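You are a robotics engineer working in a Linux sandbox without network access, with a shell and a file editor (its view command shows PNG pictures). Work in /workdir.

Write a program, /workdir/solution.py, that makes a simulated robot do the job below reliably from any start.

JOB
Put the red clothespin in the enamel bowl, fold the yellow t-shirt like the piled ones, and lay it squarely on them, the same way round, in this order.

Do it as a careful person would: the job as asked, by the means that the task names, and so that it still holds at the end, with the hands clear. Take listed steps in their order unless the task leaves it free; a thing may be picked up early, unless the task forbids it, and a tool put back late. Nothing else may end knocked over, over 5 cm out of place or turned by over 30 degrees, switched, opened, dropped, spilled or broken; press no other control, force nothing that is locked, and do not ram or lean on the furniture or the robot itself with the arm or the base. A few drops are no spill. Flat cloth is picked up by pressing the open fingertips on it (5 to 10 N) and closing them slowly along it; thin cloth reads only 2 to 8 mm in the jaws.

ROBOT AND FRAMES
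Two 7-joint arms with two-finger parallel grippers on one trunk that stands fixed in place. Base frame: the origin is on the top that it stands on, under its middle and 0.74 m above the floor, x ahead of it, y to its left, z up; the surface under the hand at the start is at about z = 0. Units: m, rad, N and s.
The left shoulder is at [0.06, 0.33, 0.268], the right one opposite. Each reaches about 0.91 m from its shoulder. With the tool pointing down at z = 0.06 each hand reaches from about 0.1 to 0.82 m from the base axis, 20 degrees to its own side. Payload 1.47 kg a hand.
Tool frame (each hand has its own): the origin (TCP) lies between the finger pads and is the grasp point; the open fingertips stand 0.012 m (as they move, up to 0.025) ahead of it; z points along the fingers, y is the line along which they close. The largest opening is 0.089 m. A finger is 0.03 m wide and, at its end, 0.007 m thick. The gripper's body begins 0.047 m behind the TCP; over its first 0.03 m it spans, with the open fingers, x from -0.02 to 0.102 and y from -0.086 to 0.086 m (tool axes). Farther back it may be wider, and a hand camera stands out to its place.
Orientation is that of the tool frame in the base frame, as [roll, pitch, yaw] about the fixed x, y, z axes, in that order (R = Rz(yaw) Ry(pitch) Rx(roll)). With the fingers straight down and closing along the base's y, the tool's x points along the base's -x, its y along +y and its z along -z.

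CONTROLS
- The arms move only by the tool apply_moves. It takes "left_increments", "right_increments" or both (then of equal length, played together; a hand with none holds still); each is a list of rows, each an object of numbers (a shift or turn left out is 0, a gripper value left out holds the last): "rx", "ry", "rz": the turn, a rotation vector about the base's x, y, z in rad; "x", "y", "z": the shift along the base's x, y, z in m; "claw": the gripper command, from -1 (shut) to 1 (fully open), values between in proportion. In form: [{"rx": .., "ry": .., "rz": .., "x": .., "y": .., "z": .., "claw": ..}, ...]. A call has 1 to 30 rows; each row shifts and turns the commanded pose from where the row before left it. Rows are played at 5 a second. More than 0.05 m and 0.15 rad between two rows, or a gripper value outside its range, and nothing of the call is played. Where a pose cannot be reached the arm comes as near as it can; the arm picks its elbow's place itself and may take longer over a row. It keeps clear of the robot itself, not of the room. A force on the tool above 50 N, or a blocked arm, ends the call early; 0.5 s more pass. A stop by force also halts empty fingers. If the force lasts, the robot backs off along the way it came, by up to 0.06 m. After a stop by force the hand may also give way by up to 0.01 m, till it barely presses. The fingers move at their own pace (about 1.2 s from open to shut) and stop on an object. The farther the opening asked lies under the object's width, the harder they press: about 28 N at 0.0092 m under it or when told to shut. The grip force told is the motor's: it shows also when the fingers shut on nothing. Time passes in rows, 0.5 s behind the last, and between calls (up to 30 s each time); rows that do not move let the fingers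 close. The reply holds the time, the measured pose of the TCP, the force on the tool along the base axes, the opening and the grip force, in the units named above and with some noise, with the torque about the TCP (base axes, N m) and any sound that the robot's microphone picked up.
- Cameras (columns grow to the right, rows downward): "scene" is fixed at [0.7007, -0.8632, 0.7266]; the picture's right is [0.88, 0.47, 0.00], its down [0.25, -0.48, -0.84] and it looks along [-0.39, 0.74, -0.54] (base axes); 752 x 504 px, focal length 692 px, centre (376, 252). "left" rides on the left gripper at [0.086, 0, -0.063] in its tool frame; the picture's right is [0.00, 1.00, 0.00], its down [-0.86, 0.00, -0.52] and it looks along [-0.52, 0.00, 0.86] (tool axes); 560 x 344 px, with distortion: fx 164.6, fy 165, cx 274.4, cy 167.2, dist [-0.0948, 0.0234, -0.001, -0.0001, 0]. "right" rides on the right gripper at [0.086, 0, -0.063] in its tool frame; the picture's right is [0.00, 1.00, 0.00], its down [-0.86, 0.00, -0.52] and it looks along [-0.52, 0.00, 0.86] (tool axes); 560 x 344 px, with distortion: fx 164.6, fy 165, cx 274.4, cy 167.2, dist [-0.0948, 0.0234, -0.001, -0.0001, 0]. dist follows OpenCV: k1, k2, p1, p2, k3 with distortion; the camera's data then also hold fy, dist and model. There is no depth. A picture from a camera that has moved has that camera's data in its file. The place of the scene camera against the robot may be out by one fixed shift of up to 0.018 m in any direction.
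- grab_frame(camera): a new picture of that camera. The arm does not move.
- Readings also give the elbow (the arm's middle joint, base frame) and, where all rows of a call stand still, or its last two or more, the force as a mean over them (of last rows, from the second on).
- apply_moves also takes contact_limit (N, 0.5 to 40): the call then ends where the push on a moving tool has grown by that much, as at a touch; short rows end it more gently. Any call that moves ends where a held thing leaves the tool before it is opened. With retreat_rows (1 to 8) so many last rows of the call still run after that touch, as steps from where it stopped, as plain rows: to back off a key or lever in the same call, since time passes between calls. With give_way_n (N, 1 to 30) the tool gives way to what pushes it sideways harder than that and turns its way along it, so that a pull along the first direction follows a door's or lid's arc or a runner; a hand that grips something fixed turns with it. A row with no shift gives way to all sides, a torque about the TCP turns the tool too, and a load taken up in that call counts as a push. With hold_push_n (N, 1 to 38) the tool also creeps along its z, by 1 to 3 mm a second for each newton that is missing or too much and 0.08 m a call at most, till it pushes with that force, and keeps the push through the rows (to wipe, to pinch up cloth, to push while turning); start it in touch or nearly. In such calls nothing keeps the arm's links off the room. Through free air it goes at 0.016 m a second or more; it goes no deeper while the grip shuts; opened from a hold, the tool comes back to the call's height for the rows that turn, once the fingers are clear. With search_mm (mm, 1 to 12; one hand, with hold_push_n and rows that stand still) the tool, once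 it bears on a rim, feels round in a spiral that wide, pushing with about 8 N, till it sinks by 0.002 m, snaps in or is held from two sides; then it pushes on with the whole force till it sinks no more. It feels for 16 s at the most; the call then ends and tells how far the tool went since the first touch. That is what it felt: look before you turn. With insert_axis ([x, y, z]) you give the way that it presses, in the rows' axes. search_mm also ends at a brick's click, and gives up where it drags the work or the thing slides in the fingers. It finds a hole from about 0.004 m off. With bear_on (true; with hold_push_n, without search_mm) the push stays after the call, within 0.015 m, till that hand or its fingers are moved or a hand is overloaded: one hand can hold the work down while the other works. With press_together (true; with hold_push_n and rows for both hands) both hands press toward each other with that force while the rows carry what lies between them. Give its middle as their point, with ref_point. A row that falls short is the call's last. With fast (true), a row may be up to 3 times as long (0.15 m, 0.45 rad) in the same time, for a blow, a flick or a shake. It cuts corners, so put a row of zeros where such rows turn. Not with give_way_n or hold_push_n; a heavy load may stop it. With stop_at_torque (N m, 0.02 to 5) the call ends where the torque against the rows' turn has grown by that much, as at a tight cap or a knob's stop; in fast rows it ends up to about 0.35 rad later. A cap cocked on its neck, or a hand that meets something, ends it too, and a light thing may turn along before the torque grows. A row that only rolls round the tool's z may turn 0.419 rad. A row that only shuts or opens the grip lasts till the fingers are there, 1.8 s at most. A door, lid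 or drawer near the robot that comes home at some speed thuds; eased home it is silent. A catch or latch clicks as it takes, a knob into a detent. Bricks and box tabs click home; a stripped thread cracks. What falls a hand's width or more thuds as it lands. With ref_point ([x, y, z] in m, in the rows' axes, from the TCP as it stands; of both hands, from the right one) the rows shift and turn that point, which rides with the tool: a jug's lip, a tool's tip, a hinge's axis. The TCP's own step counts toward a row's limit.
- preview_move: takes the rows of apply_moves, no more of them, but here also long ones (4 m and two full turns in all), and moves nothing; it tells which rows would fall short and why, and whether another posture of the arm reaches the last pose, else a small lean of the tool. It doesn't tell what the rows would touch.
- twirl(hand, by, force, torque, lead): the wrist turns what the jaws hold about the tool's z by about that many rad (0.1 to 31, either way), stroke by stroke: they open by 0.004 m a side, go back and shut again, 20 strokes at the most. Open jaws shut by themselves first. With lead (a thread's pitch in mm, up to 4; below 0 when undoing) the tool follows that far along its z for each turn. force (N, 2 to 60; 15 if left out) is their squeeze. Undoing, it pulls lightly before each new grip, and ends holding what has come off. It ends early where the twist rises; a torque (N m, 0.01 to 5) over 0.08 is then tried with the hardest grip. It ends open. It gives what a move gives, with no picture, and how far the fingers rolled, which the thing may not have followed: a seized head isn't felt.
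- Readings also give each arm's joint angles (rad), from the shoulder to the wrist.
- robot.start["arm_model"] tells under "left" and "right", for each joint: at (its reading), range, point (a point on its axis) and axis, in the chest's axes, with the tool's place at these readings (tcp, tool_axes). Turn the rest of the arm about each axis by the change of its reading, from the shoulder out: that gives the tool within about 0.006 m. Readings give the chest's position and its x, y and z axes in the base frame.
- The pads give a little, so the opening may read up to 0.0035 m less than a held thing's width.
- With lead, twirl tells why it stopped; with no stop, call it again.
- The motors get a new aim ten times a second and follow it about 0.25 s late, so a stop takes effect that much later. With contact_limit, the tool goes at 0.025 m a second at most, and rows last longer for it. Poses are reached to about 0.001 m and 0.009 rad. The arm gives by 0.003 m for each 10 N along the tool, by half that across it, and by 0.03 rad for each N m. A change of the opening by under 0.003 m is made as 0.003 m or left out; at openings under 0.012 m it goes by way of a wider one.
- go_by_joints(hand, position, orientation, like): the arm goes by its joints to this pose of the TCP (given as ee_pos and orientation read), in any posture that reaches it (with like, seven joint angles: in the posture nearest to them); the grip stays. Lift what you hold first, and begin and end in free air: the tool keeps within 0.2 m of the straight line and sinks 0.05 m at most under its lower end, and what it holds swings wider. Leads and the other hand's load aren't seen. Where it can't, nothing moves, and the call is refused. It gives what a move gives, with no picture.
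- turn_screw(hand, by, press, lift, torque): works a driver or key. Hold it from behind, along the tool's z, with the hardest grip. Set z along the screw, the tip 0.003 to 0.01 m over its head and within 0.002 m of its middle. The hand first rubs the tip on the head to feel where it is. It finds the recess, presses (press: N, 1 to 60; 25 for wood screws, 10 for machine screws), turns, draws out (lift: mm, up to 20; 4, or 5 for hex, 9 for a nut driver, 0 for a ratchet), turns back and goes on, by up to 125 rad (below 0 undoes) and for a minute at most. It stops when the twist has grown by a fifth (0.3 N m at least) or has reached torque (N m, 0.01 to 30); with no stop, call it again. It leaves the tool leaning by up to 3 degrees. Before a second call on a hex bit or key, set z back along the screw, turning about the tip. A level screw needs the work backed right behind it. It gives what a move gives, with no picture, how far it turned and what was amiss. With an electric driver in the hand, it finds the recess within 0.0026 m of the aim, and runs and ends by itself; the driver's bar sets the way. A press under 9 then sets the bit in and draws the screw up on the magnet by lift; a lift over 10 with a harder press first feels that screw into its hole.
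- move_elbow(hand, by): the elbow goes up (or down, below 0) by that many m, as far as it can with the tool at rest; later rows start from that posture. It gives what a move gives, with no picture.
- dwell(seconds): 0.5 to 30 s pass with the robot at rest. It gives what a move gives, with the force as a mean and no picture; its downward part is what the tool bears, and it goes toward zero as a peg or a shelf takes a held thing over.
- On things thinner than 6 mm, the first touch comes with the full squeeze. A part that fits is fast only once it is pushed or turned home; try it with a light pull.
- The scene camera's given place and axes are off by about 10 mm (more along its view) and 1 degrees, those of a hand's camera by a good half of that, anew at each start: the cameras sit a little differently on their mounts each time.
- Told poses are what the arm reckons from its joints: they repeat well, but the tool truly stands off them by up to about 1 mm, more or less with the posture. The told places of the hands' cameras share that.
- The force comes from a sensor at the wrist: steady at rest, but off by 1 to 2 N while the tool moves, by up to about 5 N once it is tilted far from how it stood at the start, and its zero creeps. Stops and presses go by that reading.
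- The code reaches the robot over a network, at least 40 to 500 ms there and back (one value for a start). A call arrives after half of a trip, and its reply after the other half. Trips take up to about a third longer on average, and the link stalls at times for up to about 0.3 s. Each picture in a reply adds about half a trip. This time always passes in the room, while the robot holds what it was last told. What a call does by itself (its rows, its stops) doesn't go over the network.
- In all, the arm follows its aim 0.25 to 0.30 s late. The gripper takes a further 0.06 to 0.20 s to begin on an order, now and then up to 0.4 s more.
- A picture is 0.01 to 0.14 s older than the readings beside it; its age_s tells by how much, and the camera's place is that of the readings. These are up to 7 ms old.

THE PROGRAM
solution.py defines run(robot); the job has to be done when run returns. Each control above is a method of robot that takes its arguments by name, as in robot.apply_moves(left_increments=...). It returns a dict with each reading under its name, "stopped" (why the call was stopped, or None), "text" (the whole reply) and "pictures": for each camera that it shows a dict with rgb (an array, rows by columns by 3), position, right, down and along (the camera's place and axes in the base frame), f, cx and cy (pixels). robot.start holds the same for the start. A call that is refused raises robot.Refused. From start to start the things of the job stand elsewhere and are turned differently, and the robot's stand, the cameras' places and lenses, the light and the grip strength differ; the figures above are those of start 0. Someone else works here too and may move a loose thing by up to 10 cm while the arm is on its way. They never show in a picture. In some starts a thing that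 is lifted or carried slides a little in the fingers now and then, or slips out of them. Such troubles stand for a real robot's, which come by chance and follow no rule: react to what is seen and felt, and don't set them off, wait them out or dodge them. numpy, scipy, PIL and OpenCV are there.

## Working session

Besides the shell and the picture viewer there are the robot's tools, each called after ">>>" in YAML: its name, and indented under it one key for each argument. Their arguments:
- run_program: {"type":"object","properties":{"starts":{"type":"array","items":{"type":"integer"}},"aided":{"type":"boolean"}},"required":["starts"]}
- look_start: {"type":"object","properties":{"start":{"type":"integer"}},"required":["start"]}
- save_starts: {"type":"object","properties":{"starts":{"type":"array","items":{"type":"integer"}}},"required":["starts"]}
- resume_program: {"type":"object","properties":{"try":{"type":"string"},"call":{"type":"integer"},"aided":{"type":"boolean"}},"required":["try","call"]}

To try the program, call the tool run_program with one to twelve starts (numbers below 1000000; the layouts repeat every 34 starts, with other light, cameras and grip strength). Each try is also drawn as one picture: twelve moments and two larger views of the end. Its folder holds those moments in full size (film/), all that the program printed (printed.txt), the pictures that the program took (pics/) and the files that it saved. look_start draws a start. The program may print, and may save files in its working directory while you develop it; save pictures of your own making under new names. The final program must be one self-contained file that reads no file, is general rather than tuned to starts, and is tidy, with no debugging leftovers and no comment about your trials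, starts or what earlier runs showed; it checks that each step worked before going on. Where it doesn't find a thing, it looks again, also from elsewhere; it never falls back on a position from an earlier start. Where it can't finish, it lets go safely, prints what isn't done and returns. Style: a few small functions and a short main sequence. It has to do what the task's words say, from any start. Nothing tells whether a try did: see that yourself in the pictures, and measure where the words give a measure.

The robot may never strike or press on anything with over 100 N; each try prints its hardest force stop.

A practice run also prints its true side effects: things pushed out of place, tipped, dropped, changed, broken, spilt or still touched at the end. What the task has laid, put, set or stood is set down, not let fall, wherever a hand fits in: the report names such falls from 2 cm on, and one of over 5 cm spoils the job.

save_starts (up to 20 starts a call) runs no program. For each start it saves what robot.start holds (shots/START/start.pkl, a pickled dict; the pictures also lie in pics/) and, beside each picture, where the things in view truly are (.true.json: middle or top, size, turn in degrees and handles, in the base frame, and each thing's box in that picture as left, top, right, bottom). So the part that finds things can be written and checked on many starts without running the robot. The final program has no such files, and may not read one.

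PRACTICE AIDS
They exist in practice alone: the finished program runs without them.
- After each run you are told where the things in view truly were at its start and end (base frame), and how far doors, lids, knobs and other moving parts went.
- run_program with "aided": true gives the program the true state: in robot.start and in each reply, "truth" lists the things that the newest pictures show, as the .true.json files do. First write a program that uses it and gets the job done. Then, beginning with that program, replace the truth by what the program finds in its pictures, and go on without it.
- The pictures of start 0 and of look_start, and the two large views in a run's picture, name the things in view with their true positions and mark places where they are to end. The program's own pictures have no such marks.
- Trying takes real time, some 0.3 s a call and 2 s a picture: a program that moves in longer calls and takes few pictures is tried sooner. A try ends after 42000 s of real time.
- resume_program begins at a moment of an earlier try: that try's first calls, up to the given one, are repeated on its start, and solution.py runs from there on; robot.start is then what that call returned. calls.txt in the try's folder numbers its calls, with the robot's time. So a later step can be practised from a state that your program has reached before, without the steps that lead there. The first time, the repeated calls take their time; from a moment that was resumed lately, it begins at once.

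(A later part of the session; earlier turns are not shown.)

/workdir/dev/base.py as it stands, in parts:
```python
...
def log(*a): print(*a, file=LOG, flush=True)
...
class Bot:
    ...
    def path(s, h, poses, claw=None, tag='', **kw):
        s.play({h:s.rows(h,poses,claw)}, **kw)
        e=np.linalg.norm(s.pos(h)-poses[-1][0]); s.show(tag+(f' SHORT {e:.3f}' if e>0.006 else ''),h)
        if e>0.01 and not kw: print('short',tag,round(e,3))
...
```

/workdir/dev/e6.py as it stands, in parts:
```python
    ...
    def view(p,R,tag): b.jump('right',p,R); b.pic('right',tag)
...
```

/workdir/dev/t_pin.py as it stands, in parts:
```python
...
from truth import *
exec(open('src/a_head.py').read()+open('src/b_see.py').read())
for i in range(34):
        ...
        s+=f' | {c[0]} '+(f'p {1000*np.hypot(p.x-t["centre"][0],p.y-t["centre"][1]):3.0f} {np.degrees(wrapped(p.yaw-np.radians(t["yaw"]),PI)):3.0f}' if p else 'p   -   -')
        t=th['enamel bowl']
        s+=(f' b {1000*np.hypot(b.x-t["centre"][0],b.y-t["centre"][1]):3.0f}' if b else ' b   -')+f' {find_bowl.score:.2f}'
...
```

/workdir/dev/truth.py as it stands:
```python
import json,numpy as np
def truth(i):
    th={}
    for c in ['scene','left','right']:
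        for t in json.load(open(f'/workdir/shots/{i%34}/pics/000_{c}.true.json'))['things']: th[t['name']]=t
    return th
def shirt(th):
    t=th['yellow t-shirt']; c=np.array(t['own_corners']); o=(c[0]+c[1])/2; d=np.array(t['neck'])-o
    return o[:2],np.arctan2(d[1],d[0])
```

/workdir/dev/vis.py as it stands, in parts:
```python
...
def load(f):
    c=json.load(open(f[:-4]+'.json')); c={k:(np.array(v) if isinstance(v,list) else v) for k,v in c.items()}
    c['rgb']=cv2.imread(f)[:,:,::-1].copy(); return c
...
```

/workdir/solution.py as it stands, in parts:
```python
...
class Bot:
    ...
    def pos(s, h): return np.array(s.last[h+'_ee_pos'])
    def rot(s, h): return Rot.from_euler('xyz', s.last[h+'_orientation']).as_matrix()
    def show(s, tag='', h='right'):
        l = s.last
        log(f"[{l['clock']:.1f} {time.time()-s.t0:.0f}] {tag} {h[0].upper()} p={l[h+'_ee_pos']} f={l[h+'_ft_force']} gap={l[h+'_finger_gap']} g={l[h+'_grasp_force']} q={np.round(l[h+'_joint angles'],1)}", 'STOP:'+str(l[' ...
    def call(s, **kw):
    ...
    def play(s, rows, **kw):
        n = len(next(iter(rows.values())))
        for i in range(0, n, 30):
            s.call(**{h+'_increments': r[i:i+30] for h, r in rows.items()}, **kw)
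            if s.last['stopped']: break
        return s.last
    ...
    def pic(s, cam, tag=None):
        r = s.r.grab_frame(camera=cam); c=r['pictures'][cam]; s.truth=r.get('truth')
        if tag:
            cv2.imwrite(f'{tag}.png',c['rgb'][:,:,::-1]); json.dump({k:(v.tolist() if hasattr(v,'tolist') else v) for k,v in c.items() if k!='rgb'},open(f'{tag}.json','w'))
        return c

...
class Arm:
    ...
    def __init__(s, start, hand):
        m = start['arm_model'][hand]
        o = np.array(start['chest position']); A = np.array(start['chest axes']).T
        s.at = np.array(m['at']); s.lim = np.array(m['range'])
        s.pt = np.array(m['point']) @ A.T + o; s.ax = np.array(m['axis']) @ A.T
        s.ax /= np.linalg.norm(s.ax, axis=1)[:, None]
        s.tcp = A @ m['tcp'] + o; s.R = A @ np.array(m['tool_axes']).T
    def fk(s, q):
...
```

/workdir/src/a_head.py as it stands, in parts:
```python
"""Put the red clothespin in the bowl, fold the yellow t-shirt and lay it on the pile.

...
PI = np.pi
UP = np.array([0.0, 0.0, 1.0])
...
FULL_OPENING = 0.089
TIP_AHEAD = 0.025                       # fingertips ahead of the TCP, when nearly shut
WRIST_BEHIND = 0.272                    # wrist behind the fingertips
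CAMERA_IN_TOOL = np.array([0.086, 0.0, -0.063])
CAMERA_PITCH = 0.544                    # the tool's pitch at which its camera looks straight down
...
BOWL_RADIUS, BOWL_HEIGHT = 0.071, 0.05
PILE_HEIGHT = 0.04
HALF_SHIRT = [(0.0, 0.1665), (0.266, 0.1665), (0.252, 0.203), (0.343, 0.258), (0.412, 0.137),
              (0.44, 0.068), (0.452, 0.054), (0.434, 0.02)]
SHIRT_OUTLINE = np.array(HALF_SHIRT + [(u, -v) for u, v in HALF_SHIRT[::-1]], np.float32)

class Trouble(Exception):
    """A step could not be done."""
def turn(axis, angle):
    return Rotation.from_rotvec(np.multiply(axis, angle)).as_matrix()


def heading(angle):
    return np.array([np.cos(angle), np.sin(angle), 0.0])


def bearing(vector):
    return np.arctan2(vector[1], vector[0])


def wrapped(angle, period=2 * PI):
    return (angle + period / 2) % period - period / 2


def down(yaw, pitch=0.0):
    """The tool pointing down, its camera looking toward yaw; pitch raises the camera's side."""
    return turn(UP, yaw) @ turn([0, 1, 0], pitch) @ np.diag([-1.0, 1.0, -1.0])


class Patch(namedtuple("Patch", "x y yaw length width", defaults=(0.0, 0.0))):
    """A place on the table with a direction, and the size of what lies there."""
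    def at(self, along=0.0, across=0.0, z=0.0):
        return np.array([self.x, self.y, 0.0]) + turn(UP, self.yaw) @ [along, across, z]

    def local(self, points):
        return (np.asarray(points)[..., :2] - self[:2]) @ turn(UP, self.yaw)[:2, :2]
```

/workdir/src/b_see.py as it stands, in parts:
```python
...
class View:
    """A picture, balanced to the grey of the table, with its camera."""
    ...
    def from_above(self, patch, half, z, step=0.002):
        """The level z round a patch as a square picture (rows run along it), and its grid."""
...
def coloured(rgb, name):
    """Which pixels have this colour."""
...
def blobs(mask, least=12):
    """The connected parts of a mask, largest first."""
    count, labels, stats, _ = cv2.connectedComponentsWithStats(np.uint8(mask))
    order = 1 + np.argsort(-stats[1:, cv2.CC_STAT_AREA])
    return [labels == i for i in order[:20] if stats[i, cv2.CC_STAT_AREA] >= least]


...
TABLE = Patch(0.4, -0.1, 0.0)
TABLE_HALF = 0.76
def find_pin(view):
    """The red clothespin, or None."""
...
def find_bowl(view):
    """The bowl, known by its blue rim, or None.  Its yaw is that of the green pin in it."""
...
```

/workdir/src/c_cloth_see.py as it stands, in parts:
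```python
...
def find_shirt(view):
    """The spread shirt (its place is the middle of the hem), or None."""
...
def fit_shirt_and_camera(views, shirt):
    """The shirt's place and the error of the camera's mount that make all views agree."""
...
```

View /workdir/view/a.png

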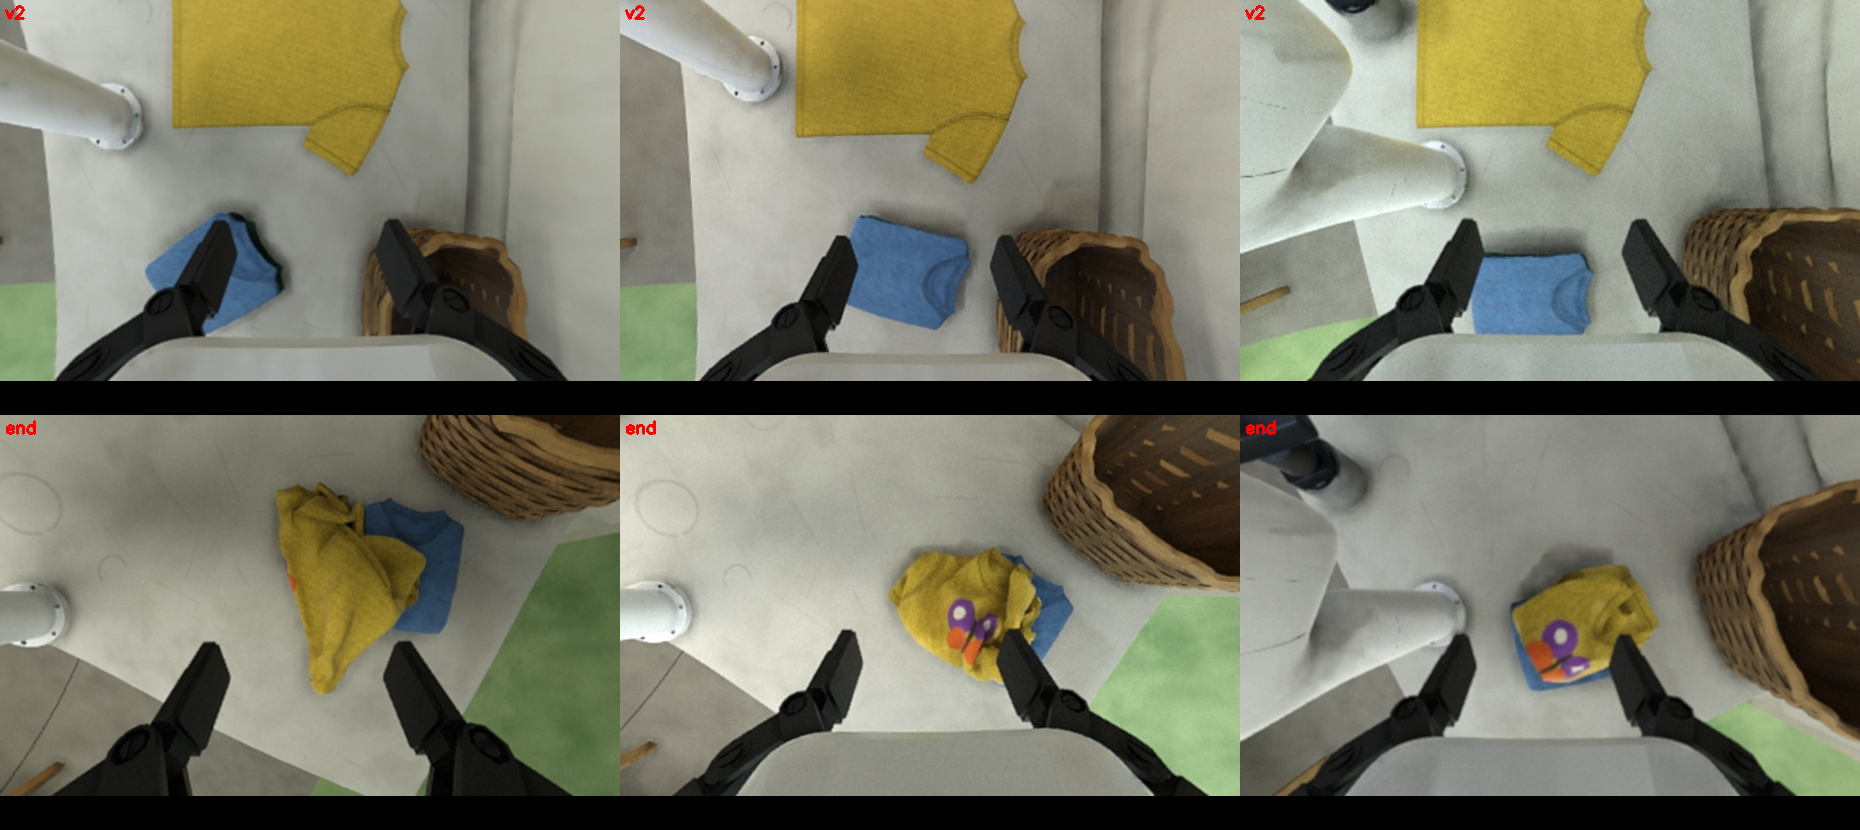

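```bash
cd /workdir; python3 - <<'E'
s=open('src/a_head.py').read()
a=s.index('HALF_SHIRT = '); b=s.index('SHIRT_OUTLINE =')
s=s[:a]+'''HALF_SHIRT = [(-0.001, 0.166), (0.264, 0.166), (0.248, 0.205), (0.34, 0.261), (0.395, 0.168),
              (0.437, 0.064), (0.447, 0.055), (0.433, 0.021)]
'''+s[b:]
open('src/a_head.py','w').write(s)
E
cat >> src/c_cloth_see.py <<'E'
def box_round(points, yaw):
    """The rectangle that these points fill, turned as nearly as can be to yaw."""
    def box(angle):
        low, high = np.percentile(Patch(0, 0, angle).local(points), [2, 98], axis=0)
        return Patch(*Patch(0, 0, angle).at(*(low + high) / 2)[:2], angle, *(high - low) / 0.96)
    return min(map(box, yaw + np.radians(np.arange(-45, 45, 0.5))), key=lambda b: b.length * b.width)


def collar_marks(view, patch, z):
    """How much dark seam shows near the middle of each side: ahead, left, behind and right."""
    rgb, points = view.from_above(patch, 0.14, z, 0.001)
    light = cv2.GaussianBlur(np.log(rgb.sum(-1) + 1), (0, 0), 2)
    seams = cv2.morphologyEx(light, cv2.MORPH_BLACKHAT, np.ones((21, 21)))
    marks = []
    for side in range(4):
        along, across = np.moveaxis(patch._replace(yaw=patch.yaw + side * PI / 2).local(points), -1, 0)
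        inset = (patch.length, patch.width)[side % 2] / 2 - along
        marks.append(seams[(inset > 0.02) & (inset < 0.07) & (np.abs(across) < 0.035)].mean())
    return np.array(marks)


def find_pile(view):
    """The blue shirt on top of the pile, its yaw toward the collar, or None."""
    rgb, points = view.from_above(TABLE, TABLE_HALF + 0.1, PILE_HEIGHT)
    for blob in blobs(coloured(rgb, "blue"), 5000):
        pile = box_round(points[blob], 0.0)
        if 0.028 < pile.length * pile.width < 0.056 and blob.sum() * 0.002 ** 2 > 0.85 * pile.length * pile.width:
            find_pile.m = collar_marks(view, pile, PILE_HEIGHT) #DEV
            return box_round(points[blob], pile.yaw + collar_marks(view, pile, PILE_HEIGHT).argmax() * PI / 2)
    return None


E
cat > dev/t_pile.py <<'E'
import sys,pickle,time,os,glob; sys.path.insert(0,'/workdir/dev')
from truth import *
from vis import load
exec(''.join(open('src/'+f).read() for f in ('a_head.py','b_see.py','c_cloth_see.py')))
K={0:(0.77,-0.472,61),1:(0.264,-0.63,32),2:(0.758,-0.48,45),4:(0.274,-0.611,-19),7:(0.287,-0.61,5),9:(0.291,-0.481,-14),11:(0.636,-0.456,77),13:(0.664,-0.533,27),14:(0.717,-0.477,36),15:(0.719,-0.487,16),18:(0.648,-0.485,32),19:(0.267,-0.59,15),20:(0.692,-0.55,57),21:(0.237,-0.518,-5),22:(0.365,-0.719,-16),23:(0.685,-0.475,14)}
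ims=[]
for f in sorted(glob.glob('runs/008_*/strip.png')+glob.glob('runs/009_*/v1.png')):
    i=int(f.split('start')[1].split('/')[0]); v=View(load(f)); t=time.time(); p=find_pile(v)
    k=K.get(i,(0,0,0))
    print(i,p and (np.round([1000*(p.x-k[0]),1000*(p.y-k[1]),np.degrees(wrapped(p.yaw))-k[2],p.length*1000,p.width*1000]),np.round(find_pile.m,3)),round(time.time()-t,1))
    if p: ims.append(np.uint8(np.clip(v.from_above(p,0.14,0.04,0.001)[0][::-1,::-1,::-1],0,255)))
while len(ims)%6: ims.append(ims[0]*0)
cv2.imwrite('view/a.png',np.vstack([np.hstack(ims[i:i+6]) for i in range(0,len(ims),6)]))
E
python3 dev/t_pile.py
```

```text
0 (array([  7.,  -1.,  -0., 211., 182.]), array([0.013, 0.059, 0.017, 0.018], dtype=float32)) 0.2
1 (array([ 14.,   9.,   1., 207., 174.]), array([0.045, 0.016, 0.017, 0.013], dtype=float32)) 0.1
13 (array([-15.,  19.,  -2., 197., 169.]), array([0.054, 0.018, 0.022, 0.016], dtype=float32)) 0.1
14 (array([-21.,  14.,  -1., 197., 169.]), array([0.055, 0.019, 0.021, 0.014], dtype=float32)) 0.1
15 (array([  5., -10.,   0., 212., 185.]), array([0.057, 0.014, 0.019, 0.011], dtype=float32)) 0.1
18 (array([  3.,   1.,  -2., 207., 177.]), array([0.06 , 0.017, 0.022, 0.015], dtype=float32)) 0.1
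2 (array([ -7.,  19.,  -0., 200., 170.]), array([0.056, 0.017, 0.019, 0.012], dtype=float32)) 0.1
20 (array([ -4., -12.,   1., 217., 182.]), array([0.015, 0.046, 0.015, 0.019], dtype=float32)) 0.1
23 (array([  8.,  -2.,  -0., 210., 178.]), array([0.052, 0.018, 0.02 , 0.015], dtype=float32)) 0.1
4 (array([  8.,   5.,   1., 204., 173.]), array([0.051, 0.02 , 0.025, 0.018], dtype=float32)) 0.1
7 (array([  6.,  -8.,   2., 208., 175.]), array([0.048, 0.013, 0.017, 0.01 ], dtype=float32)) 0.1
9 (array([  7.,  19.,  -2., 198., 170.]), array([0.051, 0.013, 0.019, 0.013], dtype=float32)) 0.1
1 (array([ 14.,   8.,  -0., 207., 174.]), array([0.046, 0.016, 0.016, 0.014], dtype=float32)) 0.1
22 (array([ -7.,  10.,  -0., 203., 177.]), array([0.06 , 0.018, 0.02 , 0.013], dtype=float32)) 0.1
24 (array([ 200., -586.,  -11.,  203.,  175.]), array([0.043, 0.016, 0.021, 0.013], dtype=float32)) 0.1
26 (array([ 713., -526.,   17.,  202.,  174.]), array([0.055, 0.015, 0.019, 0.012], dtype=float32)) 0.1
```

View /workdir/view/a.png

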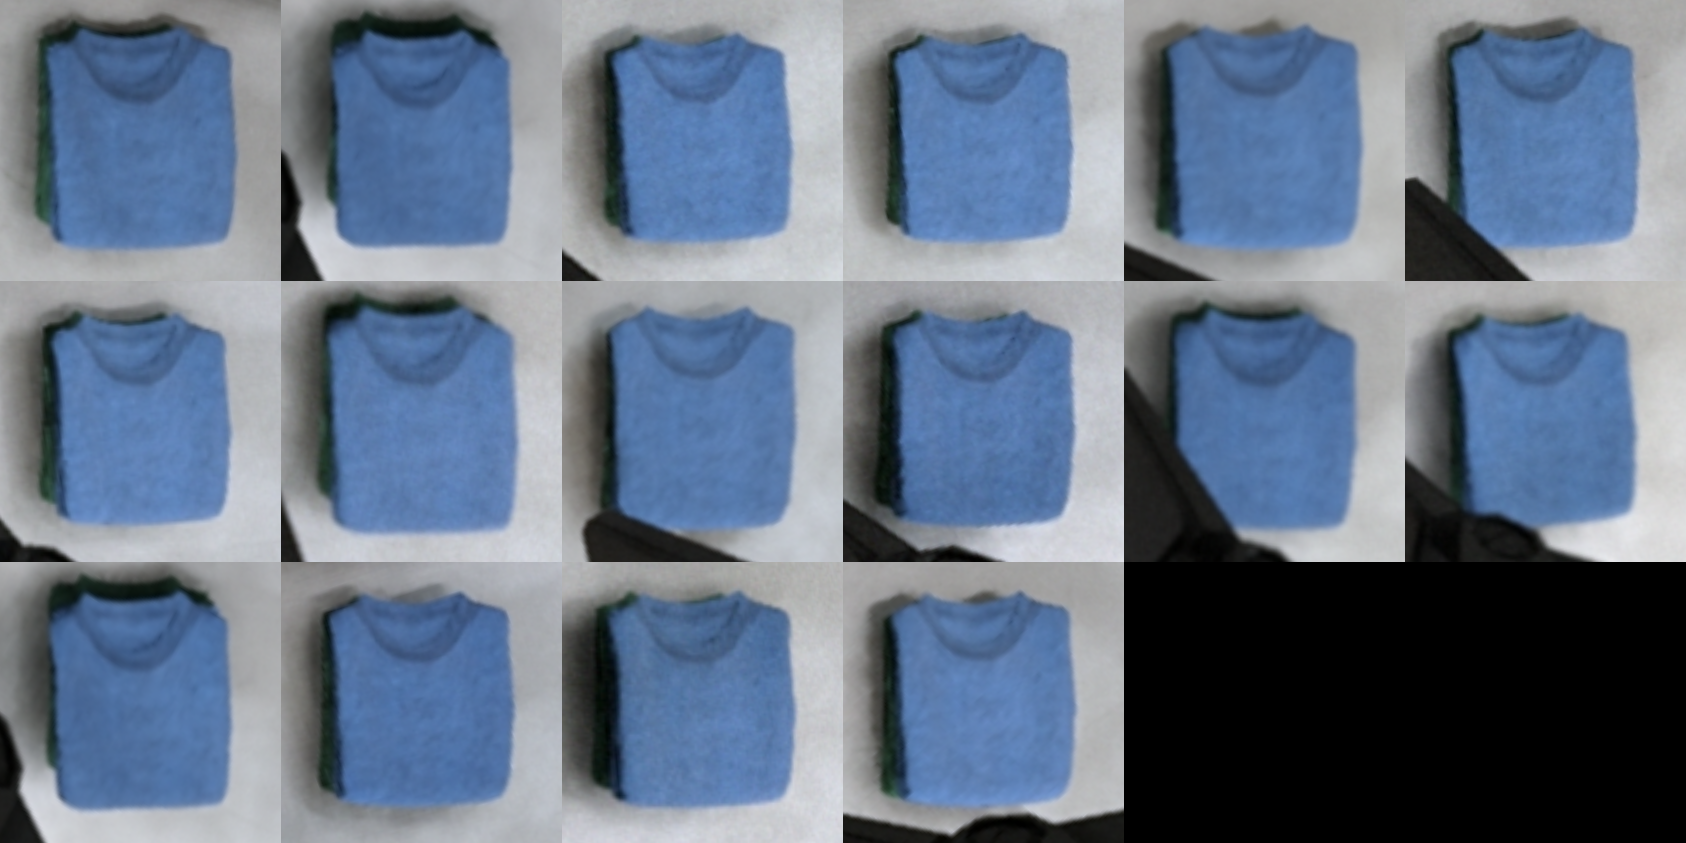

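```bash
cd /workdir; sed -i 's/^PILE_HEIGHT = 0.04/PILE_TOP, PILE_EDGE = 0.042, 0.03       # heights of its top and of its rounded edge/' src/a_head.py; sed -i 's/PILE_HEIGHT/PILE_EDGE/g' src/c_cloth_see.py
cat > src/d_move.py <<'E'
# ---------------------------------------------------------------------------------- moving

class Chain:
    """The kinematics of one arm."""

    def __init__(self, start, side):
        model = start["arm_model"][side]
        origin, axes = np.array(start["chest position"]), np.array(start["chest axes"]).T
        self.readings, self.limits = np.array(model["at"]), np.array(model["range"])
        self.points, self.axes = model["point"] @ axes.T + origin, model["axis"] @ axes.T
        self.tcp, self.tool = axes @ model["tcp"] + origin, axes @ np.array(model["tool_axes"]).T
        self.shoulder = self.points[1]

    def forward(self, angles):
        rotation, shift, points, axes = np.eye(3), np.zeros(3), [], []
        for point, axis, own in zip(self.points, self.axes, turn(self.axes, (angles - self.readings)[:, None])):
            points.append(rotation @ point + shift)
            axes.append(rotation @ axis)
            shift, rotation = shift + rotation @ (point - own @ point), rotation @ own
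        return rotation @ self.tcp + shift, rotation @ self.tool, np.array(points), np.array(axes)

    def solve(self, tcp, tool, angles):
        for _ in range(60):
            now, now_tool, points, axes = self.forward(angles)
            error = np.r_[tcp - now, 0.3 * Rotation.from_matrix(tool @ now_tool.T).as_rotvec()]
            jacobian = np.vstack([np.cross(axes, now - points).T, 0.3 * axes.T])
            inverse = jacobian.T @ np.linalg.inv(jacobian @ jacobian.T + 1e-4 * np.eye(6))
            step = inverse @ error - (np.eye(7) - inverse @ jacobian)[:, 2] * 0.3 * angles[2]
            angles = np.clip(angles + step / max(1, np.abs(step).max() / 0.3), *self.limits.T)
        return 100 * np.linalg.norm(error) + abs(angles[4]) + 0.1 * abs(angles[6]), angles.tolist()

    def posture(self, tcp, tool):
        """Joint angles for this pose, with the elbow up and the arm facing it."""
        swing = bearing(tcp - 0.1 * tool[:, 2] - self.shoulder) * self.axes[0, 2]
        return min(self.solve(tcp, tool, np.array([swing, 0, 0, 1.8, 0, 1.2, roll])) for roll in (-2, 0, 2))[1]


class Hand:
    """One arm with its gripper and camera.  A pose is the fingertips' place and the tool's axes."""

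    def __init__(self, robot, side):
        self.robot, self.side, self.reply = robot, side, robot.start
        self.chain = Chain(robot.start, side)
        self.mount_error = np.zeros(6)

    @property
    def gap(self):
        return self.reply[self.side + "_finger_gap"]

    @property
    def pose(self):
        tool = Rotation.from_euler("xyz", self.reply[self.side + "_orientation"]).as_matrix()
        return self.reply[self.side + "_ee_pos"] + TIP_AHEAD * tool[:, 2], tool

    def polar(self, point):
        """How far a point lies from the arm's upright axis, and in which direction."""
        offset = np.subtract(point[:2], self.chain.shoulder[:2])
        return np.linalg.norm(offset), bearing(offset)

    def eased(self, tip, tool):
        """The pose, with the tool leant just enough for the wrist to be neither too near nor too far."""
        radius, direction = self.polar(tip)
        for lean in np.arange(0, 1.2, 0.01) * (1 if radius < 0.4 else -1):
            leant = turn(heading(direction + PI / 2), lean) @ tool
            wrist = tip - WRIST_BEHIND * leant[:, 2]
            along = (wrist - self.chain.shoulder) @ leant[:, 2]
            aside = np.linalg.norm(wrist - self.chain.shoulder - along * leant[:, 2])
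            if self.polar(wrist)[0] > 0.19 and np.hypot(along, aside - 0.076) < 0.63:
                break
        return tip, leant

    def play(self, rows, **options):
        """Play rows of increments; tell whether they all ran."""
        for first in range(0, len(rows), 30):
            self.reply = self.robot.apply_moves(**{self.side + "_increments": rows[first:first + 30]}, **options)
            dev_log(self, 'play %d %s' % (len(rows), options)) #DEV
            if self.reply["stopped"]:
                return False
        return True

    def follow(self, poses, opening=None, step=0.049, **options):
        """Go through these poses on straight lines."""
        (tip, tool), rows = self.pose, []
        for next_tip, next_tool in poses:
            shift = next_tip - tip - TIP_AHEAD * (next_tool - tool)[:, 2]
            spin = Rotation.from_matrix(next_tool @ tool.T).as_rotvec()
            count = int(max(np.linalg.norm(shift) / step, np.linalg.norm(spin) / 0.148)) + 1
            rows += [row(shift / count, spin / count, opening)] * count
            tip, tool = next_tip, next_tool
        return self.play(rows, **options)

    def fly(self, tip, tool):
        """Go to a pose through free air."""
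        tcp = tip - TIP_AHEAD * tool[:, 2]
        self.reply = self.robot.go_by_joints(
            hand=self.side, position=tcp.tolist(), like=self.chain.posture(tcp, tool),
            orientation=Rotation.from_matrix(tool).as_euler("xyz").tolist())
        dev_log(self, 'fly') #DEV

    def grip(self, opening):
        self.play([row(opening=opening)])

    def rise(self, height, opening=None):
        tip, tool = self.pose
        self.follow([(np.r_[tip[:2], max(height, tip[2])], tool)], opening)

    def look(self, camera=None):
        self.reply = self.robot.grab_frame(camera=camera or self.side)
        dev_pic(self, camera or self.side) #DEV
        return View(self.reply["pictures"][camera or self.side], np.zeros(6) if camera else self.mount_error)

    def look_down(self, point, height, yaw=None):
        """A picture from straight above a point."""
        radius, direction = self.polar(point)
        if yaw is None:
            yaw = direction - np.interp(radius, [0.3, 0.5], [PI / 2, PI])
        tool = down(yaw, CAMERA_PITCH)
        self.fly(np.r_[point[:2], height] - tool @ (CAMERA_IN_TOOL - TIP_AHEAD * UP), tool)
        if self.gap < FULL_OPENING - 0.005:
            self.grip(FULL_OPENING)
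        return self.look()

    def park(self):
        """Draw the hand back, high up, where it is out of the other one's way."""
        direction = -0.6
        yaw = direction + (PI / 2 if self.side == "left" else -PI / 2)
        self.fly(np.r_[(self.chain.shoulder + 0.23 * heading(direction))[:2], 0.42], down(yaw))


def row(shift=(0, 0, 0), spin=(0, 0, 0), opening=None):
    values = dict(zip(("x", "y", "z", "rx", "ry", "rz"), map(float, (*shift, *spin))))
    if opening is not None:
        values["claw"] = float(np.clip(2 * opening / FULL_OPENING - 1, -1, 1))
    return values


def apart(one, other):
    return np.hypot(one[0] - other[0], one[1] - other[1])


E
cat > src/e_pin.py <<'E'
# ---------------------------------------------------------------------------------- the clothespin

PIN_HOVER = 0.13
PIN_OPENING = 0.045


def search(hand, finder, name):
    """Find a thing from where the hand is, with the fixed camera, or from other places."""
    found = finder(hand.look()) or finder(hand.look("scene"))
    for x, y, yaw in [(0.35, 0.1, PI), (0.3, 0.1, PI / 2), (0.3, 0.1, 0.0), (0.3, 0.1, -PI / 2)]:
        if found:
            break
        hand.fly(np.array([x, y, 0.3]), down(yaw))
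        found = finder(hand.look())
    if not found:
        raise Trouble(f"the {name} was not found")
    return found


def roomy_yaw(hand, place, wish, leeway):
    """A yaw for the tool near wish, or opposite, that suits the wrist and keeps the camera clear."""
    direction = hand.polar(place)[1]

    def cost(yaw):
        camera = np.r_[place[:2], 0] - 0.11 * heading(yaw)
        cramped = max(0, 0.1 - apart(camera, (0, 0))) + max(0, 0.11 - hand.polar(camera)[0])
        wrist_stop = abs(wrapped(yaw - direction)) < 0.25
        return abs(wrapped(yaw - wish, PI)) / leeway + abs(wrapped(yaw - direction - PI / 2)) / 3 + 100 * cramped + 100 * wrist_stop

    return min(wish + np.arange(0, 2 * PI, PI / 36), key=cost)


def hover_over(hand, finder, name, across, leeway):
    """Bring the hand over a thing and follow it till it lies still.  Gives the thing and the yaw."""
    thing = search(hand, finder, name)
    for _ in range(6):
        yaw = roomy_yaw(hand, thing, thing.yaw + across, leeway)
        hand.fly(*hand.eased(thing.at(z=PIN_HOVER), down(yaw)))
        seen = finder(hand.look())
        if seen and apart(seen, thing) < 0.015 and abs(wrapped(seen.yaw - thing.yaw, PI)) < leeway + 0.1:
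            return seen, roomy_yaw(hand, seen, seen.yaw + across, leeway)
        thing = seen or search(hand, finder, name)
    raise Trouble(f"the {name} could not be followed")


def holds_pin(hand):
    return 0.005 < hand.gap < 0.028


def pick_pin(hand):
    pin, yaw = hover_over(hand, find_pin, "red clothespin", 0.0, 0.1)
    tool = hand.eased(pin.at(), down(yaw))[1]
    lowest = 0.003 + PIN_OPENING / 4 * abs(tool[2, 1])
    hand.follow([(pin.at(z=0.1), tool), (pin.at(z=0.06), tool)], PIN_OPENING)
    seen = find_pin(hand.look())
    if seen and apart(seen, pin) < 0.02:
        hand.follow([(seen.at(z=0.03), tool), (seen.at(z=lowest), tool)], contact_limit=6)
        if hand.pose[0][2] < lowest + 0.006:
            hand.grip(0.0)
    if not holds_pin(hand):
        hand.grip(PIN_OPENING)
    hand.rise(PIN_HOVER)
    return holds_pin(hand)


def set_pin_in_bowl(hand):
    """Lay the held pin across those in the bowl.  Where the bowl is not as it was seen, rise and look again."""
    for _ in range(4):
        bowl, yaw = hover_over(hand, find_bowl, "enamel bowl", PI / 2, 1.0)
        if not holds_pin(hand):
            return
        tool = hand.eased(bowl.at(), down(yaw))[1]
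        hand.follow([(bowl.at(z=0.1), tool), (bowl.at(z=0.075), tool)])
        seen = find_bowl(hand.look())
        if seen and apart(seen, bowl) < 0.015 and hand.follow([(bowl.at(z=0.034), tool)], contact_limit=5):
            hand.follow([(bowl.at(z=0.006), tool)], step=0.0015, contact_limit=3)
            hand.grip(hand.gap + 0.012)
            hand.follow([(bowl.at(z=0.06), tool), (bowl.at(z=PIN_HOVER), tool)], step=0.02)
            return
        hand.rise(PIN_HOVER)
    raise Trouble("the bowl could not be reached")


def put_pin_in_bowl(hand):
    for _ in range(5):
        if pick_pin(hand):
            set_pin_in_bowl(hand)
        hand.grip(FULL_OPENING)
        view = hand.look()
        pin, bowl = find_pin(view), find_bowl(view)
        dev_note('check', pin, bowl) #DEV
        if pin and bowl and apart(pin, bowl) < BOWL_RADIUS - 0.025:
            return
    raise Trouble("the red clothespin is not in the bowl")


E
cat > src/y_dev.py <<'E'
import json, time
DEV = dict(log=open('log.txt', 'w'), t0=time.time(), n=0, tag=None)
def dev_note(*a):
    print(*[('P(%s)' % ' '.join('%.3f' % x for x in v)) if isinstance(v, Patch) else (np.round(v, 3) if isinstance(v, (np.ndarray, float)) else v) for v in a], file=DEV['log'], flush=True)
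def dev_log(h, what):
    l, s = h.reply, h.side
    dev_note(f"[{l['clock']:.1f} {time.time()-DEV['t0']:.0f}] {s[0].upper()} {what} tip={np.round(h.pose[0],3)} z={np.round(h.pose[1][:,2],2)} f={l[s+'_ft_force']} gap={h.gap} g={l[s+'_grasp_force']} q={np.round(l[s+'_joint angles'],1)}", 'STOP:' + str(l['stopped'])[:120] if l['stopped'] else '')
def dev_pic(h, cam):
    c = h.reply['pictures'][cam]; tag = DEV['tag'] or 'p%02d' % DEV['n']; DEV['n'] += 1; DEV['tag'] = None
    cv2.imwrite(f'{tag}.png', c['rgb'][:, :, ::-1]); d = {k: (v.tolist() if hasattr(v, 'tolist') else v) for k, v in c.items() if k != 'rgb'}
    d['fix'] = (h.mount_error if cam == h.side else np.zeros(6)).tolist(); json.dump(d, open(f'{tag}.json', 'w')); dev_note('pic', tag, cam)
def dev_tag(t): DEV['tag'] = t
def dev_snap(h, tag, cam=None): dev_tag(tag); h.look(cam)
def dev_save(name, p): json.dump([float(x) for x in p], open(name + '.frame', 'w')); dev_note(name, p)


E
cat > src/z_pin_only.py <<'E'
def run(robot):
    left, right = Hand(robot, "left"), Hand(robot, "right")
    right.park()
    try:
        put_pin_in_bowl(left)
    except (Trouble, robot.Refused) as e:
        print('PIN', repr(e)[:300]); left.rise(0.15)
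    left.park()
    shirt = find_shirt(right.look_down((0.42, -0.18), 0.42))
    dev_note('coarse', shirt)
    views = []
    for i, y in enumerate((-PI / 2, -1.5 * PI, -PI)):
        dev_tag('v%d' % i); views.append(right.look_down(shirt.at(0.24), 0.38, shirt.yaw + y))
    shirt, right.mount_error = fit_shirt_and_camera(views, shirt)
    dev_save('shirt', shirt); dev_note(right.mount_error)
    pile = find_pile(views[-1]); dev_note('pile0', pile)
    dev_tag('pile'); pile = find_pile(right.look_down(pile, 0.33)); dev_save('pile', pile)
    right.park()
E
cat > dev/mock.py <<'E'
"kinematic stand-in for the robot, to catch errors before a slow run"
import sys,os,pickle,json,numpy as np,cv2
sys.path.insert(0,'/workdir/dev')
from truth import truth,shirt
from scipy.spatial.transform import Rotation as Rot
os.makedirs('/tmp/mock',exist_ok=True)
src=open('/workdir/solution.py').read()
K={0:(0.77,-0.472,61),1:(0.264,-0.63,32),2:(0.758,-0.48,45),4:(0.274,-0.611,-19),7:(0.287,-0.61,5),9:(0.291,-0.481,-14),11:(0.636,-0.456,77),13:(0.664,-0.533,27),14:(0.717,-0.477,36),15:(0.719,-0.487,16),18:(0.648,-0.485,32),19:(0.267,-0.59,15),20:(0.692,-0.55,57),21:(0.237,-0.518,-5),22:(0.365,-0.719,-16),23:(0.685,-0.475,14),24:(0.2,-0.59,-11),26:(0.713,-0.526,17)}
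if os.path.exists('/workdir/dev/piles.json'): K.update({int(k):v for k,v in json.load(open('/workdir/dev/piles.json')).items()})
class Mock:
    class Refused(Exception): pass
    def __init__(s,i,ns):
        s.start=pickle.load(open(f'/workdir/shots/{i}/start.pkl','rb')); s.s=dict(s.start); s.ns=ns; s.arm={h:ns['Chain'](s.start,h) for h in('left','right')}; s.shut={'left':0,'right':0}
    def set(s,h,p,R,q,what):
        c,q=s.arm[h].solve(np.array(p),R,np.array(q)); x,Q,_,_=s.arm[h].forward(np.array(q)); e=np.linalg.norm(np.r_[x-p,0.3*Rot.from_matrix(R@Q.T).as_rotvec()])
        if e>0.003:
            import traceback; print('  IK',what,[f.name for f in traceback.extract_stack()[2:-2]],h,np.round(p,2),round(e,3),np.round(q,1))
        s.s[h+'_ee_pos']=list(p); s.s[h+'_orientation']=list(Rot.from_matrix(R).as_euler('xyz')); s.s[h+'_joint angles']=q
    def apply_moves(s,**kw):
        for h in('left','right'):
            rows=kw.get(h+'_increments',[]); assert len(rows)<=30
            for r in rows:
                d=np.array([r.get(k,0) for k in 'xyz']); w=np.array([r.get('r'+k,0) for k in 'xyz']); assert np.linalg.norm(d)<=0.05 and np.linalg.norm(w)<=0.15
                s.set(h,s.s[h+'_ee_pos']+d,(Rot.from_rotvec(w)*Rot.from_euler('xyz',s.s[h+'_orientation'])).as_matrix(),s.s[h+'_joint angles'],'row'); s.s['clock']+=0.2
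                if 'claw' in r: s.s[h+'_finger_gap']=max(0.008,(r['claw']+1)*0.0445)
        s.s['clock']+=0.7; return dict(s.s)
    def go_by_joints(s,hand,position,orientation,like=None):
        s.set(hand,np.array(position),Rot.from_euler('xyz',orientation).as_matrix(),like,'fly'); s.s['clock']+=3; return dict(s.s)
    def grab_frame(s,camera): return dict(s.s,pictures={camera:s.start['pictures'][camera]})
    def dwell(s,seconds): return dict(s.s)
os.chdir('/tmp/mock')
for i in map(int,sys.argv[1:]):
    ns={}; exec(src,ns); P=ns['Patch']; th=truth(i); o,y=shirt(th); m=Mock(i,ns)
    def patch(t): return P(*t['centre'][:2],np.radians(t['yaw']))
    st=dict(pin=patch(th['red clothespin'])); bowl=patch(th['enamel bowl']); S=P(*o,y); k=K.get(i); pile=P(k[0],k[1],np.radians(k[2]),0.212,0.18) if k else P(*S.at(0.1,-0.42)[:2],y,0.212,0.18)
    f=ns['set_pin_in_bowl']
    def setpin(h): f(h); st['pin']=bowl
    ns.update(find_pin=lambda v:st['pin'],find_bowl=lambda v:bowl,set_pin_in_bowl=setpin,find_shirt=lambda v,*a:S,fit_shirt_and_camera=lambda v,s:(S,np.zeros(6)),find_pile=lambda v:pile)
    if os.path.exists('/workdir/dev/mock_cloth.py'): exec(open('/workdir/dev/mock_cloth.py').read())
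    print('start',i); ns['run'](m); print('  clock',round(m.s['clock']))
E
cat src/{a_head,b_see,c_cloth_see,d_move,e_pin,y_dev,z_pin_only}.py > solution.py; time python3 dev/mock.py 2 6 11 16 24 10 26 28 20 31 22 7 0 9 2>&1 | cut -c1-200 | head -60
```

```text
start 2
  clock 45
start 6
  clock 45
start 11
  IK row ['put_pin_in_bowl', 'setpin', 'set_pin_in_bowl', 'follow', 'play'] left [0.18 0.2  0.06] 0.025 [ 0.8 -0.8  0.   3.2 -0.   0.8 -0.2]
  IK row ['put_pin_in_bowl', 'setpin', 'set_pin_in_bowl', 'follow', 'play'] left [0.18 0.2  0.06] 0.027 [ 0.8 -0.8  0.   3.2 -0.   0.8 -0.2]
  IK row ['put_pin_in_bowl', 'setpin', 'set_pin_in_bowl', 'follow', 'play'] left [0.18 0.2  0.06] 0.028 [ 0.8 -0.8  0.   3.2 -0.   0.8 -0.2]
  IK row ['put_pin_in_bowl', 'setpin', 'set_pin_in_bowl', 'follow', 'play'] left [0.18 0.2  0.05] 0.029 [ 0.8 -0.8  0.   3.2 -0.   0.7 -0.2]
  IK row ['put_pin_in_bowl', 'setpin', 'set_pin_in_bowl', 'follow', 'play'] left [0.18 0.2  0.05] 0.03 [ 0.8 -0.8  0.   3.2 -0.   0.7 -0.2]
  IK row ['put_pin_in_bowl', 'setpin', 'set_pin_in_bowl', 'follow', 'play'] left [0.18 0.2  0.05] 0.031 [ 0.8 -0.7  0.   3.2 -0.   0.7 -0.2]
  IK row ['put_pin_in_bowl', 'setpin', 'set_pin_in_bowl', 'follow', 'play'] left [0.18 0.2  0.05] 0.032 [ 0.8 -0.7  0.   3.2 -0.   0.7 -0.2]
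  IK row ['put_pin_in_bowl', 'setpin', 'set_pin_in_bowl', 'follow', 'play'] left [0.18 0.2  0.05] 0.033 [ 0.8 -0.7  0.   3.2 -0.   0.7 -0.2]
  IK row ['put_pin_in_bowl', 'setpin', 'set_pin_in_bowl', 'follow', 'play'] left [0.18 0.2  0.05] 0.034 [ 0.8 -0.7  0.   3.2 -0.   0.7 -0.2]
  IK row ['put_pin_in_bowl', 'setpin', 'set_pin_in_bowl', 'follow', 'play'] left [0.18 0.2  0.05] 0.035 [ 0.8 -0.7  0.   3.2 -0.   0.7 -0.2]
  IK row ['put_pin_in_bowl', 'setpin', 'set_pin_in_bowl', 'follow', 'play'] left [0.18 0.2  0.04] 0.035 [ 0.8 -0.7  0.   3.2 -0.   0.7 -0.2]
  IK row ['put_pin_in_bowl', 'setpin', 'set_pin_in_bowl', 'follow', 'play'] left [0.18 0.2  0.04] 0.036 [ 0.8 -0.7  0.   3.2 -0.   0.7 -0.2]
  IK row ['put_pin_in_bowl', 'setpin', 'set_pin_in_bowl', 'follow', 'play'] left [0.18 0.2  0.04] 0.037 [ 0.8 -0.7  0.   3.2 -0.   0.6 -0.2]
  IK row ['put_pin_in_bowl', 'setpin', 'set_pin_in_bowl', 'follow', 'play'] left [0.18 0.2  0.04] 0.038 [ 0.8 -0.7  0.   3.2 -0.   0.6 -0.2]
  IK row ['put_pin_in_bowl', 'setpin', 'set_pin_in_bowl', 'follow', 'play'] left [0.18 0.2  0.04] 0.039 [ 0.8 -0.7  0.   3.2 -0.   0.6 -0.2]
  IK row ['put_pin_in_bowl', 'setpin', 'set_pin_in_bowl', 'follow', 'play'] left [0.18 0.2  0.04] 0.039 [ 0.8 -0.7  0.   3.2 -0.   0.6 -0.2]
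  IK row ['put_pin_in_bowl', 'setpin', 'set_pin_in_bowl', 'follow', 'play'] left [0.18 0.2  0.04] 0.04 [ 0.8 -0.6  0.   3.2 -0.   0.6 -0.2]
  IK row ['put_pin_in_bowl', 'setpin', 'set_pin_in_bowl', 'follow', 'play'] left [0.18 0.2  0.03] 0.04 [ 0.8 -0.6  0.   3.2 -0.   0.6 -0.2]
  IK row ['put_pin_in_bowl', 'setpin', 'set_pin_in_bowl', 'follow', 'play'] left [0.18 0.2  0.03] 0.041 [ 0.8 -0.6  0.   3.2 -0.   0.6 -0.2]
  IK row ['put_pin_in_bowl', 'setpin', 'set_pin_in_bowl', 'follow', 'play'] left [0.18 0.2  0.03] 0.041 [ 0.8 -0.6  0.   3.2 -0.   0.6 -0.2]
  IK row ['put_pin_in_bowl', 'setpin', 'set_pin_in_bowl', 'grip', 'play'] left [0.18 0.2  0.03] 0.041 [ 0.8 -0.6  0.   3.2 -0.   0.6 -0.2]
  IK row ['put_pin_in_bowl', 'setpin', 'set_pin_in_bowl', 'follow', 'play'] left [0.18 0.2  0.05] 0.033 [ 0.8 -0.7  0.   3.2 -0.   0.7 -0.2]
  IK row ['put_pin_in_bowl', 'setpin', 'set_pin_in_bowl', 'follow', 'play'] left [0.18 0.2  0.07] 0.019 [ 0.8 -0.8  0.   3.2 -0.   0.8 -0.2]
  clock 45
start 16
  IK row ['put_pin_in_bowl', 'pick_pin', 'follow', 'play'] left [0.2  0.32 0.05] 0.022 [ 0.1 -0.8  0.   3.2  0.   0.9 -1.7]
  IK row ['put_pin_in_bowl', 'pick_pin', 'follow', 'play'] left [0.2  0.32 0.03] 0.037 [ 0.1 -0.6  0.   3.2  0.   0.8 -1.7]
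  IK row ['put_pin_in_bowl', 'pick_pin', 'grip', 'play'] left [0.2  0.32 0.03] 0.037 [ 0.1 -0.6  0.   3.2  0.   0.8 -1.7]
  IK row ['put_pin_in_bowl', 'pick_pin', 'rise', 'follow', 'play'] left [0.2  0.32 0.07] 0.006 [ 0.1 -0.9  0.   3.2  0.   1.  -1.7]
  clock 45
start 24
  IK row ['put_pin_in_bowl', 'pick_pin', 'follow', 'play'] left [0.18 0.26 0.05] 0.021 [ 0.5 -0.8  0.   3.2  0.   1.  -2.1]
  IK row ['put_pin_in_bowl', 'pick_pin', 'follow', 'play'] left [0.18 0.26 0.03] 0.037 [ 0.5 -0.6  0.   3.2  0.   0.8 -2.1]
  IK row ['put_pin_in_bowl', 'pick_pin', 'grip', 'play'] left [0.18 0.26 0.03] 0.037 [ 0.5 -0.6  0.   3.2  0.   0.8 -2.1]
  IK row ['put_pin_in_bowl', 'pick_pin', 'rise', 'follow', 'play'] left [0.18 0.26 0.07] 0.006 [ 0.5 -0.9  0.   3.2  0.   1.1 -2.1]
  clock 45
start 10
  IK row ['put_pin_in_bowl', 'pick_pin', 'follow', 'play'] left [0.15 0.2  0.05] 0.025 [ 1.  -0.8  0.   3.2 -0.   0.9 -2.1]
  IK row ['put_pin_in_bowl', 'pick_pin', 'follow', 'play'] left [0.15 0.2  0.03] 0.041 [ 1.  -0.6  0.   3.2 -0.   0.7 -2.1]
  IK row ['put_pin_in_bowl', 'pick_pin', 'grip', 'play'] left [0.15 0.2  0.03] 0.041 [ 1.  -0.6  0.   3.2 -0.   0.7 -2.1]
  IK row ['put_pin_in_bowl', 'pick_pin', 'rise', 'follow', 'play'] left [0.15 0.2  0.07] 0.011 [ 1.  -0.9  0.   3.2 -0.   1.  -2.1]
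  clock 45
start 26
  IK row ['put_pin_in_bowl', 'pick_pin', 'follow', 'play'] left [0.11 0.17 0.05] 0.028 [ 1.2 -0.8  0.   3.2  0.   0.8  0.5]
  IK row ['put_pin_in_bowl', 'pick_pin', 'follow', 'play'] left [0.11 0.17 0.03] 0.044 [ 1.2 -0.6  0.   3.2  0.   0.6  0.5]
  IK row ['put_pin_in_bowl', 'pick_pin', 'grip', 'play'] left [0.11 0.17 0.03] 0.044 [ 1.2 -0.6  0.   3.2  0.   0.6  0.5]
  IK row ['put_pin_in_bowl', 'pick_pin', 'rise', 'follow', 'play'] left [0.11 0.17 0.07] 0.014 [ 1.2 -0.9  0.   3.2  0.   0.9  0.5]
  clock 45
start 28
  IK row ['put_pin_in_bowl', 'pick_pin', 'follow', 'play'] left [0.19 0.21 0.05] 0.031 [ 0.8 -0.8  0.   3.2  0.   0.8  0.6]
  IK row ['put_pin_in_bowl', 'pick_pin', 'follow', 'play'] left [0.19 0.21 0.03] 0.045 [ 0.8 -0.6  0.   3.2 -0.   0.6  0.6]
  IK row ['put_pin_in_bowl', 'pick_pin', 'grip', 'play'] left [0.19 0.21 0.03] 0.045 [ 0.8 -0.6  0.   3.2 -0.   0.6  0.6]
  IK row ['put_pin_in_bowl', 'pick_pin', 'rise', 'follow', 'play'] left [0.19 0.21 0.07] 0.017 [ 0.8 -0.9  0.   3.2  0.   0.9  0.6]
  clock 45
start 20
real	0m20.604s
user	0m20.121s
sys	0m0.433s
```

```bash
cd /workdir; sed -i 's/self.polar(wrist)\[0\] > 0.19 and/self.polar(wrist)[0] > 0.205 and/' src/d_move.py; cat src/{a_head,b_see,c_cloth_see,d_move,e_pin,y_dev,z_pin_only}.py > solution.py; python3 dev/mock.py 20 31 22 7 0 9 2>&1 | grep -v "IK row" | cut -c1-200 | head -30
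```

```text
start 20
  clock 45
start 31
  clock 45
start 22
  clock 45
start 7
  clock 45
start 0
  clock 45
start 9
  clock 45
```

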